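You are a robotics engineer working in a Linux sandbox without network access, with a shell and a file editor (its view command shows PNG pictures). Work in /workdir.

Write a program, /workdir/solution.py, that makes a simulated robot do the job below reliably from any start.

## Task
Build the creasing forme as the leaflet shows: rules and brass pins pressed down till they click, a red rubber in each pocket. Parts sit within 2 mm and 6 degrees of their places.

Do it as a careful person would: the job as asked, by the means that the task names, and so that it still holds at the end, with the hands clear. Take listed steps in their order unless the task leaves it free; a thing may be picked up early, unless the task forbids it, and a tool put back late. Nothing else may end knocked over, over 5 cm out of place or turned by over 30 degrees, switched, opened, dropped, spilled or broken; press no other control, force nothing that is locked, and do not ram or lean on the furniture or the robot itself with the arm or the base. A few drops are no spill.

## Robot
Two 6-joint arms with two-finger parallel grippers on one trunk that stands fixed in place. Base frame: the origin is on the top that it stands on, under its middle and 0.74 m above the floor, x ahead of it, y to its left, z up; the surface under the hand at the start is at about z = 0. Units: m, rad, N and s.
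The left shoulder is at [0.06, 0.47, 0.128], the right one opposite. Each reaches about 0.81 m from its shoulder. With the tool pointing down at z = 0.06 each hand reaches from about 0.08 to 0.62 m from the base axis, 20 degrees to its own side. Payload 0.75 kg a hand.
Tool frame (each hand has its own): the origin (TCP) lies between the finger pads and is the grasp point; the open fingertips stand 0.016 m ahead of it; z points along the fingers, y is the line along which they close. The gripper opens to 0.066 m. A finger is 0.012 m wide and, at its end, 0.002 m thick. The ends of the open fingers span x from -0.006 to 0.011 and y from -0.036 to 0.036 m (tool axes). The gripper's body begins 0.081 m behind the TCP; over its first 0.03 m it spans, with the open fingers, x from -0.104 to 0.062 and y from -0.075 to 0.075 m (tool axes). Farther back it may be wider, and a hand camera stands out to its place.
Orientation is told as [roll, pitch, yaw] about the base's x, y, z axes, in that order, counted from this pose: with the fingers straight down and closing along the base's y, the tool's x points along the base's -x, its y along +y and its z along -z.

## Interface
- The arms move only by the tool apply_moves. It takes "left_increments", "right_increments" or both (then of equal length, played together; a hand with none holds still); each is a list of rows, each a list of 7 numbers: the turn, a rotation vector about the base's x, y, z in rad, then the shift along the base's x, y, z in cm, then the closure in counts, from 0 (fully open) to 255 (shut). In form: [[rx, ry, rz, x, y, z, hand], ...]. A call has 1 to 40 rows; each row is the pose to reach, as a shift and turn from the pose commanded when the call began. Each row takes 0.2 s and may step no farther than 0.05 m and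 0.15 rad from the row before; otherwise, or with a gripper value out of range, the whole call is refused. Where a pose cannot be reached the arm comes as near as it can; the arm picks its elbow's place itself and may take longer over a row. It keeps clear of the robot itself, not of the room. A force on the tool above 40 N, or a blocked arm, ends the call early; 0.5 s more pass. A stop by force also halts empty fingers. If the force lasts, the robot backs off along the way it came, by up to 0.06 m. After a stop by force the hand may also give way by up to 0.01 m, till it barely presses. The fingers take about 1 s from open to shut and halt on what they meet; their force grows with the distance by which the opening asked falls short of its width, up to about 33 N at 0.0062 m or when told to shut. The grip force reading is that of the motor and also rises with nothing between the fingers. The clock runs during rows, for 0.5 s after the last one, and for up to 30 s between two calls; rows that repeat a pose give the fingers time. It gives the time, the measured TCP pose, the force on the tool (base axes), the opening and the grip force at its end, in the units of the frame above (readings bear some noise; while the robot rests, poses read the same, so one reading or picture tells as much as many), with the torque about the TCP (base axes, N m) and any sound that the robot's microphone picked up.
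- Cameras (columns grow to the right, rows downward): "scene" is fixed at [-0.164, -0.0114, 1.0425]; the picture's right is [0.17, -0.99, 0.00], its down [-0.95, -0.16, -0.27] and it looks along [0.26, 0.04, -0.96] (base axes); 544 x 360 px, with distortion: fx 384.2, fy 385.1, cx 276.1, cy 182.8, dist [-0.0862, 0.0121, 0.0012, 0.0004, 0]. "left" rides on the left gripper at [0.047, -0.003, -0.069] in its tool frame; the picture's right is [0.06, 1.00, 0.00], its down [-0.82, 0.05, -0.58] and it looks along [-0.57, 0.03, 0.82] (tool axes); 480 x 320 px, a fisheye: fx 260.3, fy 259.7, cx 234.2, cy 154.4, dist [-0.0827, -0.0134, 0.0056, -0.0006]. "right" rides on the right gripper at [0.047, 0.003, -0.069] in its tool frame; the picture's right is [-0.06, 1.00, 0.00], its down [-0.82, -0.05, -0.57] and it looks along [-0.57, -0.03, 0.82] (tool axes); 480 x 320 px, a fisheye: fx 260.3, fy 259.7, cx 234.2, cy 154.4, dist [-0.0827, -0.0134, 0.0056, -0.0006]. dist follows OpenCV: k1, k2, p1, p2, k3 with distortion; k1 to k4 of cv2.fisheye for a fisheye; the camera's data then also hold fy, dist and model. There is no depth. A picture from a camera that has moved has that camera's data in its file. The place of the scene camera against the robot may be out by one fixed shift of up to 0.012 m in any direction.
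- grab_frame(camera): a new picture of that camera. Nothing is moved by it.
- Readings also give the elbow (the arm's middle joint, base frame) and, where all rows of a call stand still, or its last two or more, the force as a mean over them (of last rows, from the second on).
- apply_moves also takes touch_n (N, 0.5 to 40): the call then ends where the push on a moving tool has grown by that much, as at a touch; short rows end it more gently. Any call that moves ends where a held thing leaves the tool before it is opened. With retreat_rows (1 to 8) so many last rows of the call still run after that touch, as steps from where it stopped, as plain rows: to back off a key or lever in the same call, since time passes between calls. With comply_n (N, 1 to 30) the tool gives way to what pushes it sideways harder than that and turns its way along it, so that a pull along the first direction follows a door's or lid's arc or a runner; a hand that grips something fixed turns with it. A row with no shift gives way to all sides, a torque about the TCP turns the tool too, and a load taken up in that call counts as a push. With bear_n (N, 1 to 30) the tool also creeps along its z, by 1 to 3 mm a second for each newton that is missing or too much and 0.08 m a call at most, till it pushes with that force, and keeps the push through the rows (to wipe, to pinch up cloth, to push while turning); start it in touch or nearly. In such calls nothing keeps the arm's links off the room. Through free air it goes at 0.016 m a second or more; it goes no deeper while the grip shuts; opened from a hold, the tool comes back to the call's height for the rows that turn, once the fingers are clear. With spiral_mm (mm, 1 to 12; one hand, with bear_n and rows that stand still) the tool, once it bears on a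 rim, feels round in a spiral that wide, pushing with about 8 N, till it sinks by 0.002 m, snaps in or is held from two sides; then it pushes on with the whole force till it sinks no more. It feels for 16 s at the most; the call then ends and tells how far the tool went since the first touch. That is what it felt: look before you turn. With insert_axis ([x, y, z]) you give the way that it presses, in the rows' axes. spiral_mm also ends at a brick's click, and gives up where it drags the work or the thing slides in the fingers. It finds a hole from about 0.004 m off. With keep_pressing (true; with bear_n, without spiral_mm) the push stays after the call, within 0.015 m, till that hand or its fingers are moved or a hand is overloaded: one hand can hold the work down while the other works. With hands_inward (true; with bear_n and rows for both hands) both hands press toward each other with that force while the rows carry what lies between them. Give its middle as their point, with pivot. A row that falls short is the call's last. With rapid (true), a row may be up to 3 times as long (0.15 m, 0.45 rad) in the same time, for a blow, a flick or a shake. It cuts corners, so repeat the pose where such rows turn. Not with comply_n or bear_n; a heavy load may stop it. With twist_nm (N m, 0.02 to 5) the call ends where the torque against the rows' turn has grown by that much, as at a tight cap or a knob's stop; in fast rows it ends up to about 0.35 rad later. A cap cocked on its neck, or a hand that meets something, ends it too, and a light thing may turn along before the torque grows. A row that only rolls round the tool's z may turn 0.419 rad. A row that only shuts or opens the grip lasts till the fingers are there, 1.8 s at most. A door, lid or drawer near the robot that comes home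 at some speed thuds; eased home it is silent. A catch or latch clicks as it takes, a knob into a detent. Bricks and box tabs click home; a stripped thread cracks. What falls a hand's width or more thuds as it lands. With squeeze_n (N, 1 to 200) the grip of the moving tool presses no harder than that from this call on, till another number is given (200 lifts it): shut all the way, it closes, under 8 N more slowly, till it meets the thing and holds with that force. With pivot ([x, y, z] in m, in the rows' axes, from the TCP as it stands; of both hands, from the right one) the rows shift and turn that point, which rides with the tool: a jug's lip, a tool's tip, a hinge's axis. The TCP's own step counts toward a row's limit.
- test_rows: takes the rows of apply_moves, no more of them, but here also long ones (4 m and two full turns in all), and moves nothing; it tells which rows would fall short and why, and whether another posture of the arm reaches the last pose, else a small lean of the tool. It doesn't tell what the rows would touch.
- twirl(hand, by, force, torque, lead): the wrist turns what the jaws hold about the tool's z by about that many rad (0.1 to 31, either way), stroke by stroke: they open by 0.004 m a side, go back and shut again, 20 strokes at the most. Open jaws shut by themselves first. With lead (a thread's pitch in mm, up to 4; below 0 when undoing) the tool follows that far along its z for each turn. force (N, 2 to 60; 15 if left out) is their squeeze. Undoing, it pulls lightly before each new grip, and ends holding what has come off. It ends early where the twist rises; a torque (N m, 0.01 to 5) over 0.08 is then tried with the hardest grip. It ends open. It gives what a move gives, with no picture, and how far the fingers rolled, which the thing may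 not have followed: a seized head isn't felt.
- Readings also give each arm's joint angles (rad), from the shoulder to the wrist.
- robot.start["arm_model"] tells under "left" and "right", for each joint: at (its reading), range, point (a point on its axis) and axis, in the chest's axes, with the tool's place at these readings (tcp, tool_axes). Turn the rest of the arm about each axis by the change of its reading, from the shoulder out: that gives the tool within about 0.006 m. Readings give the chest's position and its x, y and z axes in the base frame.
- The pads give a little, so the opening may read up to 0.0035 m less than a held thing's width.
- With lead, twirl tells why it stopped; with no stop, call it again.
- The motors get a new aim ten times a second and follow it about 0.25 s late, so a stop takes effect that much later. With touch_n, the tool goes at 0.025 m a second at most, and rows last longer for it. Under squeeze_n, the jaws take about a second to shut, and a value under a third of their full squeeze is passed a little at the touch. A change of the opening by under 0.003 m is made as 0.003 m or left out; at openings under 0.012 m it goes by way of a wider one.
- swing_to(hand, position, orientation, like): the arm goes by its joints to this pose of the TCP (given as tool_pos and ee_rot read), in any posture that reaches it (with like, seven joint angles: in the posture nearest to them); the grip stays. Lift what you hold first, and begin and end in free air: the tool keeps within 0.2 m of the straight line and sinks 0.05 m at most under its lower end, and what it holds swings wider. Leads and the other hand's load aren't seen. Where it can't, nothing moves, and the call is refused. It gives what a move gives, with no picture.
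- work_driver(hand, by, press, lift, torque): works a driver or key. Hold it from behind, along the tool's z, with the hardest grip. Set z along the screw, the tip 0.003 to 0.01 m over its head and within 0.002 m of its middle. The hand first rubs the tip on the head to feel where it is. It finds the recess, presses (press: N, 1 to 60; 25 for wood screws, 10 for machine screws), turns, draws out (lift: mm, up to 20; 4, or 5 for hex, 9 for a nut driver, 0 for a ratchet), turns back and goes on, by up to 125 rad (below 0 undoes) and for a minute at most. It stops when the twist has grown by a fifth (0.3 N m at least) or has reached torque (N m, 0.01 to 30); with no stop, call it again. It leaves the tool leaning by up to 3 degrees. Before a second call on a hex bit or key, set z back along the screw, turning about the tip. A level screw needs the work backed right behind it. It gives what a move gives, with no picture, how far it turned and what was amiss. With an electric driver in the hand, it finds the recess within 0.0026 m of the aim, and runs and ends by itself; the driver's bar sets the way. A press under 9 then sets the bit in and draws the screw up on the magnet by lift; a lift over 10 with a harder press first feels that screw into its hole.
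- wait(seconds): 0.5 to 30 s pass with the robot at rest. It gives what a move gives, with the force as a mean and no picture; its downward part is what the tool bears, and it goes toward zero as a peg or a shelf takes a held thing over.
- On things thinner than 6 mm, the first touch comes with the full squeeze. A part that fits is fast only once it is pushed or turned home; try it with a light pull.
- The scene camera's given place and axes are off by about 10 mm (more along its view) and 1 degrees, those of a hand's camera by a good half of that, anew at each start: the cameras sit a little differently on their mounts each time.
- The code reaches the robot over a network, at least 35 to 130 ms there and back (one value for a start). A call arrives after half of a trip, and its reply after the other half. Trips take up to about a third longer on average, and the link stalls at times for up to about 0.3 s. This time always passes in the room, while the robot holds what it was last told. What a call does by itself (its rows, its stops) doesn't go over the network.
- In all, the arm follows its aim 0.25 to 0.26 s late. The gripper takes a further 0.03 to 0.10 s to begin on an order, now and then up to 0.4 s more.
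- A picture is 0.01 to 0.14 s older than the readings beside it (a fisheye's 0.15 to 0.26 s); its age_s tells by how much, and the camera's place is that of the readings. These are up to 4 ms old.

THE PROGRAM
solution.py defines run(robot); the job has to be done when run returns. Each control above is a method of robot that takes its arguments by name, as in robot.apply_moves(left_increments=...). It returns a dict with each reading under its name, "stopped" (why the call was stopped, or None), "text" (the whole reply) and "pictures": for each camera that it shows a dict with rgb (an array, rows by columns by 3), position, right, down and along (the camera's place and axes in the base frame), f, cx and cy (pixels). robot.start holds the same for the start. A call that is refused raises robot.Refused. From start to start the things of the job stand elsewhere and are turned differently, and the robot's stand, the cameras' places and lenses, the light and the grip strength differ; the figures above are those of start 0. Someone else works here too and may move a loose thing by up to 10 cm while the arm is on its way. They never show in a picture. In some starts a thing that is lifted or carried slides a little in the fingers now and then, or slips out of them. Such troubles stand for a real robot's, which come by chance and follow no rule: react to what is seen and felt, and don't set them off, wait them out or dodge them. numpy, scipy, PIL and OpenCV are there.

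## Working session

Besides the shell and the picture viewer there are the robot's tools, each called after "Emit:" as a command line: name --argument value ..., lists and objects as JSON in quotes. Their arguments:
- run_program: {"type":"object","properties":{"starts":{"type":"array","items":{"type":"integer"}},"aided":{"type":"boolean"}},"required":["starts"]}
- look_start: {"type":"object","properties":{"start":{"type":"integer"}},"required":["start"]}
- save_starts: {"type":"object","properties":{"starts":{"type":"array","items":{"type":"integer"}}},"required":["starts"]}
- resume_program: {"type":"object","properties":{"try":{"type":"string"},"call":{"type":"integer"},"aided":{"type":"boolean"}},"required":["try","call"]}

Start 0 reads:
clock: 0.0
left_tool_pos: [0.3717, 0.1913, 0.2143]
left_ee_rot: [0.005, 0.009, -0.002]
left_ft_force: [-0.3, 1.5, 0.4]
left_torque: [-0.03, 0.0, 0.02]
left_opening: 0.0659
left_grasp_force: 0.1
left_joint angles: [0.728, 0.208, 0.0, 1.347, 0.002, 1.597, 0.726]
left_elbow: [0.1501, 0.3901, 0.4088]
right_tool_pos: [0.3445, -0.0824, 0.2121]
right_ee_rot: [-0.012, 0.007, 0.0]
right_ft_force: [-0.3, 0.1, -0.1]
right_torque: [-0.05, 0.03, 0.03]
right_opening: 0.0659
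right_grasp_force: 0.1
right_joint angles: [0.937, 0.461, 0.0, 0.972, 0.0, 1.724, 0.937]
right_elbow: [0.1701, -0.3198, 0.37]
chest position: [-0.0, -0.0002, 0.128]
chest axes: [[1.0, -0.0004, 0.0], [0.0004, 1.0, 0.0], [0.0, 0.0, 1.0]]
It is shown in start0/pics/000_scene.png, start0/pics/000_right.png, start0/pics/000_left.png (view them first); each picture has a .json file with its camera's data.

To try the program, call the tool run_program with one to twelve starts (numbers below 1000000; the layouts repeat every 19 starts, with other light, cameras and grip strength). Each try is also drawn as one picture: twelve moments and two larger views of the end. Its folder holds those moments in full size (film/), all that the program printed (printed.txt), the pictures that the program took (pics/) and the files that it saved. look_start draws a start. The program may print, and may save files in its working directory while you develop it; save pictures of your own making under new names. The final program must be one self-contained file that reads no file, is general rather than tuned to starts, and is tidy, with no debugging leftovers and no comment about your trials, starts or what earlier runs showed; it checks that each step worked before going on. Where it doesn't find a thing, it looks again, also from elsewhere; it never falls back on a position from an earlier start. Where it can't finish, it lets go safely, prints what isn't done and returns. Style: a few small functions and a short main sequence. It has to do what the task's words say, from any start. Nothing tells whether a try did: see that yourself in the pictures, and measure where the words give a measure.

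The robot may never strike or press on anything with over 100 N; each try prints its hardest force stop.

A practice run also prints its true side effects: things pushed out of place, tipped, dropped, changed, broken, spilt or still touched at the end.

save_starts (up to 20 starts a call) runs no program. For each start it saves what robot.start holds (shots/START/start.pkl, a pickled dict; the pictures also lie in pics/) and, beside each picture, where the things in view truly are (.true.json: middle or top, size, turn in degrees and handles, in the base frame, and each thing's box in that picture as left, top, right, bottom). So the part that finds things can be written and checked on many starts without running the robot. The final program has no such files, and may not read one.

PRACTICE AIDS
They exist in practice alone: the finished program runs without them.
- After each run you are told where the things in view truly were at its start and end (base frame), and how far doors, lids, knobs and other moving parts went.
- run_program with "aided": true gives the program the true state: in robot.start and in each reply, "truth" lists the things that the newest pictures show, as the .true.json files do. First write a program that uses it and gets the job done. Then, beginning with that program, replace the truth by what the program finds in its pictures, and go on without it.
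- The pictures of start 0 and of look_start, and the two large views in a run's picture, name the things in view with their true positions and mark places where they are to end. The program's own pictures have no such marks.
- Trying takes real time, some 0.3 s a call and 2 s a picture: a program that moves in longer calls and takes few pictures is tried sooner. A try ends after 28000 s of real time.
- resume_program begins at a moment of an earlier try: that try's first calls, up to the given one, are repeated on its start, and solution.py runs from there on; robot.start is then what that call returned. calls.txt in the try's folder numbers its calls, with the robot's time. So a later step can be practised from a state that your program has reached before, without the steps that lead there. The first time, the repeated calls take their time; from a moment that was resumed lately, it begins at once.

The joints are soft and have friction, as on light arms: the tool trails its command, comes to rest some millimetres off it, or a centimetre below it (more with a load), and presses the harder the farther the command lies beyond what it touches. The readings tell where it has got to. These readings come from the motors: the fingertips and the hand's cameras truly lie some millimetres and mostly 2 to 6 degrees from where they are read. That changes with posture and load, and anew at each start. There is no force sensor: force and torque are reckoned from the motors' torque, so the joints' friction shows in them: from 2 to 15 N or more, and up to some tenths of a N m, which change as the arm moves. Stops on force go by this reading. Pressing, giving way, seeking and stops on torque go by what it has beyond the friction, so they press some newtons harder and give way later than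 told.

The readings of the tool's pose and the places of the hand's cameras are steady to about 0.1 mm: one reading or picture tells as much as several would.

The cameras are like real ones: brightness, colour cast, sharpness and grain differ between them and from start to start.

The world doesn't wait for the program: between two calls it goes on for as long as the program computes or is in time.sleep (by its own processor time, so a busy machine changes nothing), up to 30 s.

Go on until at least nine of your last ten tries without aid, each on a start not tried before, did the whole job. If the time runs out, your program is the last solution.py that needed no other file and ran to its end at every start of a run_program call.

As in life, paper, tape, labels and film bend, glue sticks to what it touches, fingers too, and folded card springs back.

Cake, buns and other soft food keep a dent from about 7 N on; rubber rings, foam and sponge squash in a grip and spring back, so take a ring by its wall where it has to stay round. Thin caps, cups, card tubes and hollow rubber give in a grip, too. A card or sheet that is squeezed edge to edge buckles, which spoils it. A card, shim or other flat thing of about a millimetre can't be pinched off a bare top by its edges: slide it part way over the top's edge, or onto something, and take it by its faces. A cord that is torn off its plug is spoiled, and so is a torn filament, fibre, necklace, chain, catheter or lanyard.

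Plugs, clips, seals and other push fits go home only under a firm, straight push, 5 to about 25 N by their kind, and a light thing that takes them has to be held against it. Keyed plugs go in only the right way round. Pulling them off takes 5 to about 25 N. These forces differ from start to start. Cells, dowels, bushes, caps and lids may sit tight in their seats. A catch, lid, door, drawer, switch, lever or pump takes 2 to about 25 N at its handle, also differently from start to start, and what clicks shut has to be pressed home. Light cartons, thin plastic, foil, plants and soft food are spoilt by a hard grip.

```bash
cd /workdir; ls -laR . | head -50; cat start0/pics/*.json; nproc; free -g; python3 -V; python3 -c "import cv2, scipy, numpy; print(cv2.__version__, scipy.__version__, numpy.__version__)"; pip list 2>/dev/null
```

```text
.:
total 16
drwxr-xr-x  4 agent agent 4096 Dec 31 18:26 .
drwxr-xr-x 22 root  root  4096 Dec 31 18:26 ..
drwxr-xr-x  2 agent agent 4096 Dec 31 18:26 pics
drwxr-xr-x  3 agent agent 4096 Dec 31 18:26 start0

./pics:
total 8
drwxr-xr-x 2 agent agent 4096 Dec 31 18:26 .
drwxr-xr-x 4 agent agent 4096 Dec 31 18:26 ..

./start0:
total 12
drwxr-xr-x 3 agent agent 4096 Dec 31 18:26 .
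drwxr-xr-x 4 agent agent 4096 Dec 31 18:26 ..
drwxr-xr-x 2 agent agent 4096 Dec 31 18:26 pics

./start0/pics:
total 784
drwxr-xr-x 2 agent agent   4096 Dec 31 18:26 .
drwxr-xr-x 3 agent agent   4096 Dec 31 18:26 ..
-rw-r--r-- 1 agent agent    273 Jan  1  1970 000_left.json
-rw-r--r-- 1 agent agent 219717 Jan  1  1970 000_left.png
-rw-r--r-- 1 agent agent    279 Jan  1  1970 000_right.json
-rw-r--r-- 1 agent agent 233756 Jan  1  1970 000_right.png
-rw-r--r-- 1 agent agent    275 Jan  1  1970 000_scene.json
-rw-r--r-- 1 agent agent 319692 Jan  1  1970 000_scene.png
{"position": [0.3249, 0.1885, 0.2828], "right": [-0.0572, 0.9983, 0.0049], "down": [0.821, 0.0442, 0.5691], "along": [0.568, 0.0366, -0.8222], "f": 260.3, "cx": 234.2, "cy": 154.4, "fy": 259.7, "dist": [-0.0827, -0.0134, 0.0056, -0.0006], "model": "fisheye", "age_s": 0.21}{"position": [0.2988, -0.0784, 0.2806], "right": [0.0594, 0.9981, -0.0131], "down": [0.8205, -0.0414, 0.5701], "along": [0.5685, -0.0446, -0.8214], "f": 260.3, "cx": 234.2, "cy": 154.4, "fy": 259.7, "dist": [-0.0827, -0.0134, 0.0056, -0.0006], "model": "fisheye", "age_s": 0.262}{"position": [-0.164, -0.0114, 1.0425], "right": [0.1664, -0.9861, 0.0], "down": [-0.9506, -0.1604, -0.2657], "along": [0.262, 0.0442, -0.964], "f": 384.2, "cx": 276.1, "cy": 182.8, "fy": 385.1, "dist": [-0.0862, 0.0121, 0.0012, 0.0004, 0], "model": "radial", "age_s": 0.023}2
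               total        used        free      shared  buff/cache   available
Mem:               3           0           3           0           0           3
Swap:              0           0           0
Python 3.13.15
4.12.0 1.16.1 2.3.5
```

View /workdir/start0/pics/000_scene.png

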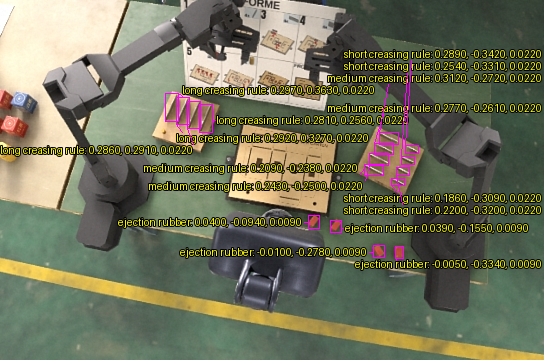

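View /workdir/start0/pics/000_right.png

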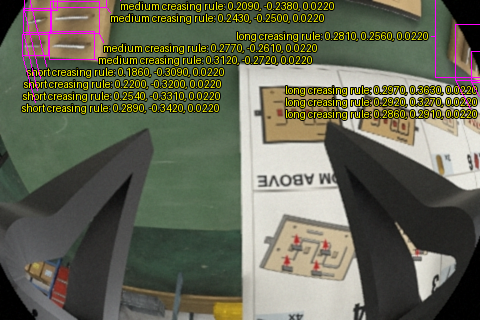

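View /workdir/start0/pics/000_left.png

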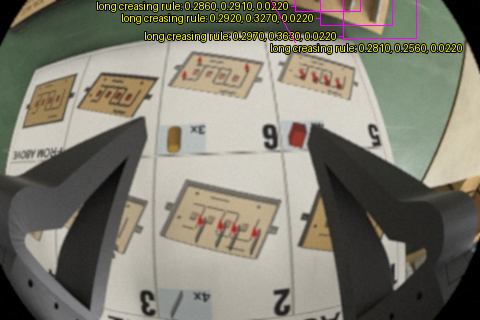

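Emit:
save_starts --starts '[0,1,2,3,4,5,6,7,8,9,10,11,12,13,14,15,16,17,18]'

```text
shots/0: start.pkl, pics/000_scene.true.json, pics/000_right.true.json, pics/000_left.true.json
shots/1: start.pkl, pics/000_scene.true.json, pics/000_right.true.json, pics/000_left.true.json
shots/2: start.pkl, pics/000_scene.true.json, pics/000_right.true.json, pics/000_left.true.json
shots/3: start.pkl, pics/000_scene.true.json, pics/000_right.true.json, pics/000_left.true.json
shots/4: start.pkl, pics/000_scene.true.json, pics/000_right.true.json, pics/000_left.true.json
shots/5: start.pkl, pics/000_scene.true.json, pics/000_right.true.json, pics/000_left.true.json
shots/6: start.pkl, pics/000_scene.true.json, pics/000_right.true.json, pics/000_left.true.json
shots/7: start.pkl, pics/000_scene.true.json, pics/000_right.true.json, pics/000_left.true.json
shots/8: start.pkl, pics/000_scene.true.json, pics/000_right.true.json, pics/000_left.true.json
shots/9: start.pkl, pics/000_scene.true.json, pics/000_right.true.json, pics/000_left.true.json
shots/10: start.pkl, pics/000_scene.true.json, pics/000_right.true.json, pics/000_left.true.json
shots/11: start.pkl, pics/000_scene.true.json, pics/000_right.true.json, pics/000_left.true.json
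shots/12: start.pkl, pics/000_scene.true.json, pics/000_right.true.json, pics/000_left.true.json
shots/13: start.pkl, pics/000_scene.true.json, pics/000_right.true.json, pics/000_left.true.json
shots/14: start.pkl, pics/000_scene.true.json, pics/000_right.true.json, pics/000_left.true.json
shots/15: start.pkl, pics/000_scene.true.json, pics/000_right.true.json, pics/000_left.true.json
shots/16: start.pkl, pics/000_scene.true.json, pics/000_right.true.json, pics/000_left.true.json
shots/17: start.pkl, pics/000_scene.true.json, pics/000_right.true.json, pics/000_left.true.json
shots/18: start.pkl, pics/000_scene.true.json, pics/000_right.true.json, pics/000_left.true.json
```

```bash
cd /workdir; ls -R shots | head -40
```

```text
shots:
0
1
10
11
12
13
14
15
16
17
18
2
3
4
5
6
7
8
9

shots/0:
pics
start.pkl

shots/0/pics:
000_left.json
000_left.png
000_left.true.json
000_right.json
000_right.png
000_right.true.json
000_scene.json
000_scene.png
000_scene.true.json

shots/1:
pics
start.pkl
```

```bash
cd /workdir; cat shots/0/pics/000_scene.true.json; echo; python3 -c "
import pickle
s=pickle.load(open('shots/0/start.pkl','rb'))
for k,v in s.items():
    if k=='pictures':
        for c,p in v.items(): print(c,{a:(b.shape if a=='rgb' else b) for a,b in p.items()})
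    else: print(k,':',v)
"
```

```text
{"time_s": 0.0, "things": [{"name": "ejection rubber", "centre": [0.04, -0.094, 0.009], "size": [0.016, 0.028, 0.018], "yaw": -118.0, "tilt": 0, "foot_top_z": [0.0, 0.018], "box": [308, 215, 319, 228]}, {"name": "ejection rubber", "centre": [0.039, -0.155, 0.009], "size": [0.016, 0.028, 0.018], "yaw": -115.0, "tilt": 0, "foot_top_z": [0.0, 0.018], "box": [330, 220, 341, 232]}, {"name": "ejection rubber", "centre": [-0.01, -0.278, 0.009], "size": [0.016, 0.028, 0.018], "yaw": -51.0, "tilt": 0, "foot_top_z": [0.0, 0.018], "box": [373, 245, 384, 257]}, {"name": "ejection rubber", "centre": [-0.005, -0.334, 0.009], "size": [0.016, 0.028, 0.018], "yaw": -84.0, "tilt": 0, "foot_top_z": [0.0, 0.018], "box": [395, 246, 403, 258]}, {"name": "long creasing rule", "centre": [0.297, 0.363, 0.022], "size": [0.003, 0.084, 0.023], "yaw": -99.0, "tilt": 0, "foot_top_z": [0.01, 0.033], "box": [165, 93, 178, 121]}, {"name": "long creasing rule", "centre": [0.292, 0.327, 0.022], "size": [0.003, 0.084, 0.023], "yaw": -99.0, "tilt": 0, "foot_top_z": [0.01, 0.033], "box": [176, 97, 189, 124]}, {"name": "long creasing rule", "centre": [0.286, 0.291, 0.022], "size": [0.003, 0.084, 0.023], "yaw": -99.0, "tilt": 0, "foot_top_z": [0.01, 0.033], "box": [187, 101, 200, 128]}, {"name": "long creasing rule", "centre": [0.281, 0.256, 0.022], "size": [0.003, 0.084, 0.023], "yaw": -99.0, "tilt": 0, "foot_top_z": [0.01, 0.033], "box": [199, 104, 212, 132]}, {"name": "medium creasing rule", "centre": [0.209, -0.238, 0.022], "size": [0.054, 0.003, 0.023], "yaw": -108.0, "tilt": 0, "foot_top_z": [0.01, 0.033], "box": [364, 164, 383, 175]}, {"name": "medium creasing rule", "centre": [0.243, -0.25, 0.022], "size": [0.054, 0.003, 0.023], "yaw": -108.0, "tilt": 0, "foot_top_z":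 [0.01, 0.033], "box": [369, 153, 388, 165]}, {"name": "medium creasing rule", "centre": [0.277, -0.261, 0.022], "size": [0.054, 0.003, 0.023], "yaw": -108.0, "tilt": 0, "foot_top_z": [0.01, 0.033], "box": [374, 143, 393, 154]}, {"name": "medium creasing rule", "centre": [0.312, -0.272, 0.022], "size": [0.054, 0.003, 0.023], "yaw": -108.0, "tilt": 0, "foot_top_z": [0.01, 0.033], "box": [379, 132, 398, 144]}, {"name": "short creasing rule", "centre": [0.186, -0.309, 0.022], "size": [0.034, 0.003, 0.023], "yaw": -108.0, "tilt": 0, "foot_top_z": [0.01, 0.033], "box": [391, 178, 404, 185]}, {"name": "short creasing rule", "centre": [0.22, -0.32, 0.022], "size": [0.034, 0.003, 0.023], "yaw": -108.0, "tilt": 0, "foot_top_z": [0.01, 0.033], "box": [396, 167, 409, 175]}, {"name": "short creasing rule", "centre": [0.254, -0.331, 0.022], "size": [0.034, 0.003, 0.023], "yaw": -108.0, "tilt": 0, "foot_top_z": [0.01, 0.033], "box": [401, 156, 414, 164]}, {"name": "short creasing rule", "centre": [0.289, -0.342, 0.022], "size": [0.034, 0.003, 0.023], "yaw": -108.0, "tilt": 0, "foot_top_z": [0.01, 0.033], "box": [405, 145, 418, 153]}]}
stopped : None
text : clock: 0.0
left_tool_pos: [0.3717, 0.1913, 0.2143]
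left_ee_rot: [0.005, 0.009, -0.002]
left_ft_force: [-0.3, 1.5, 0.4]
left_torque: [-0.03, 0.0, 0.02]
left_opening: 0.0659
left_grasp_force: 0.1
left_joint angles: [0.728, 0.208, 0.0, 1.347, 0.002, 1.597, 0.726]
left_elbow: [0.1501, 0.3901, 0.4088]
right_tool_pos: [0.3445, -0.0824, 0.2121]
right_ee_rot: [-0.012, 0.007, 0.0]
right_ft_force: [-0.3, 0.1, -0.1]
right_torque: [-0.05, 0.03, 0.03]
right_opening: 0.0659
right_grasp_force: 0.1
right_joint angles: [0.937, 0.461, 0.0, 0.972, 0.0, 1.724, 0.937]
right_elbow: [0.1701, -0.3198, 0.37]
chest position: [-0.0, -0.0002, 0.128]
chest axes: [[1.0, -0.0004, 0.0], [0.0004, 1.0, 0.0], [0.0, 0.0, 1.0]]
clock : 0.0
left_tool_pos : [0.3717, 0.1913, 0.2143]
left_ee_rot : [0.005, 0.009, -0.002]
left_ft_force : [-0.3, 1.5, 0.4]
left_torque : [-0.03, 0.0, 0.02]
left_opening : 0.0659
left_grasp_force : 0.1
left_joint angles : [0.728, 0.208, 0.0, 1.347, 0.002, 1.597, 0.726]
left_elbow : [0.1501, 0.3901, 0.4088]
right_tool_pos : [0.3445, -0.0824, 0.2121]
right_ee_rot : [-0.012, 0.007, 0.0]
right_ft_force : [-0.3, 0.1, -0.1]
right_torque : [-0.05, 0.03, 0.03]
right_opening : 0.0659
right_grasp_force : 0.1
right_joint angles : [0.937, 0.461, 0.0, 0.972, 0.0, 1.724, 0.937]
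right_elbow : [0.1701, -0.3198, 0.37]
chest position : [-0.0, -0.0002, 0.128]
chest axes : [[1.0, -0.0004, 0.0], [0.0004, 1.0, 0.0], [0.0, 0.0, 1.0]]
scene {'position': array([-0.164 , -0.0114,  1.0425]), 'right': array([ 0.1664, -0.9861,  0.    ]), 'down': array([-0.9506, -0.1604, -0.2657]), 'along': array([ 0.262 ,  0.0442, -0.964 ]), 'f': 384.2, 'cx': 276.1, 'cy': 182.8, 'fy': 385.1, 'dist': array([-0.0862,  0.0121,  0.0012,  0.0004,  0.    ]), 'model': 'radial', 'age_s': 0.023, 'rgb': (360, 544, 3)}
right {'position': array([ 0.2988, -0.0784,  0.2806]), 'right': array([ 0.0594,  0.9981, -0.0131]), 'down': array([ 0.8205, -0.0414,  0.5701]), 'along': array([ 0.5685, -0.0446, -0.8214]), 'f': 260.3, 'cx': 234.2, 'cy': 154.4, 'fy': 259.7, 'dist': array([-0.0827, -0.0134,  0.0056, -0.0006]), 'model': 'fisheye', 'age_s': 0.262, 'rgb': (320, 480, 3)}
left {'position': array([0.3249, 0.1885, 0.2828]), 'right': array([-0.0572,  0.9983,  0.0049]), 'down': array([0.821 , 0.0442, 0.5691]), 'along': array([ 0.568 ,  0.0366, -0.8222]), 'f': 260.3, 'cx': 234.2, 'cy': 154.4, 'fy': 259.7, 'dist': array([-0.0827, -0.0134,  0.0056, -0.0006]), 'model': 'fisheye', 'age_s': 0.21, 'rgb': (320, 480, 3)}
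arm_model : {'left': {'at': [0.72833, 0.20717, 0.0, 1.34809, 0.00175, 1.5968, 0.72536], 'range': [[-3.05433, 3.05433], [-1.81514, 1.22173], [0.0, 0.0], [0.03491, 3.10669], [-3.05433, 3.05433], [-1.8326, 2.19911], [-3.05433, 3.05433]], 'point': [[0.06, 0.47, -0.048], [0.06, 0.47, 0.0], [0.06, 0.47, 0.0], [0.1496, 0.3901, 0.2814], [0.2988, 0.257, 0.2845], [0.3734, 0.1905, 0.286], [0.3725, 0.1911, 0.1813]], 'axis': [[0.0, 0.0, -1.0], [0.6656, 0.7463, 0.0], [0.0, 0.0, 0.0], [0.6656, 0.7463, 0.0], [-0.7463, 0.6655, -0.0156], [0.6656, 0.7463, -0.0017], [0.0089, -0.0056, 0.9999]], 'slides': [False, False, False, False, False, False, False], 'tcp': [0.3717, 0.1916, 0.0863], 'tool_axes': [[-1.0, 0.0021, 0.0081], [0.0022, 1.0, 0.0056], [-0.0081, 0.0056, -1.0]]}, 'right': {'at': [0.93794, 0.46042, 0.0, 0.97128, -0.00052, 1.72404, 0.93654], 'range': [[-3.05433, 3.05433], [-1.81514, 1.22173], [0.0, 0.0], [0.03491, 3.10669], [-3.05433, 3.05433], [-1.8326, 2.19911], [-3.05433, 3.05433]], 'point': [[0.06, -0.47, -0.048], [0.06, -0.47, 0.0], [0.06, -0.47, 0.0], [0.1704, -0.3195, 0.2423], [0.2875, -0.1598, 0.2701], [0.3461, -0.08, 0.2839], [0.3453, -0.0812, 0.1792]], 'axis': [[0.0, 0.0, 1.0], [-0.8063, 0.5915, 0.0], [0.0, 0.0, 0.0], [-0.8063, 0.5915, 0.0], [0.5858, 0.7985, 0.1386], [-0.8063, 0.5915, -0.0004], [-0.008, -0.0117, -0.9999]], 'slides': [False, False, False, False, False, False, False], 'tcp': [0.3446, -0.0823, 0.0842], 'tool_axes': [[-1.0, -0.0004, 0.0072], [-0.0005, 0.9999, -0.0117], [-0.0072, -0.0117, -0.9999]]}}
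```

```bash
cd /workdir; mkdir -p v; python3 -c "
import cv2,numpy as np
im=cv2.imread('shots/0/pics/000_scene.png')
cv2.imwrite('v/a.png',cv2.resize(im[0:290,120:480],None,fx=4,fy=4,interpolation=cv2.INTER_CUBIC))
ims=[cv2.imread(f'shots/{i}/pics/000_scene.png') for i in range(19)]
cv2.imwrite('v/b.png',np.vstack([np.hstack(ims[r*3:r*3+3]) for r in range(3)]))
cv2.imwrite('v/c.png',np.vstack([np.hstack(ims[9+r*3:9+r*3+3]) for r in range(3)]))
"
```

```text
(no output)
```

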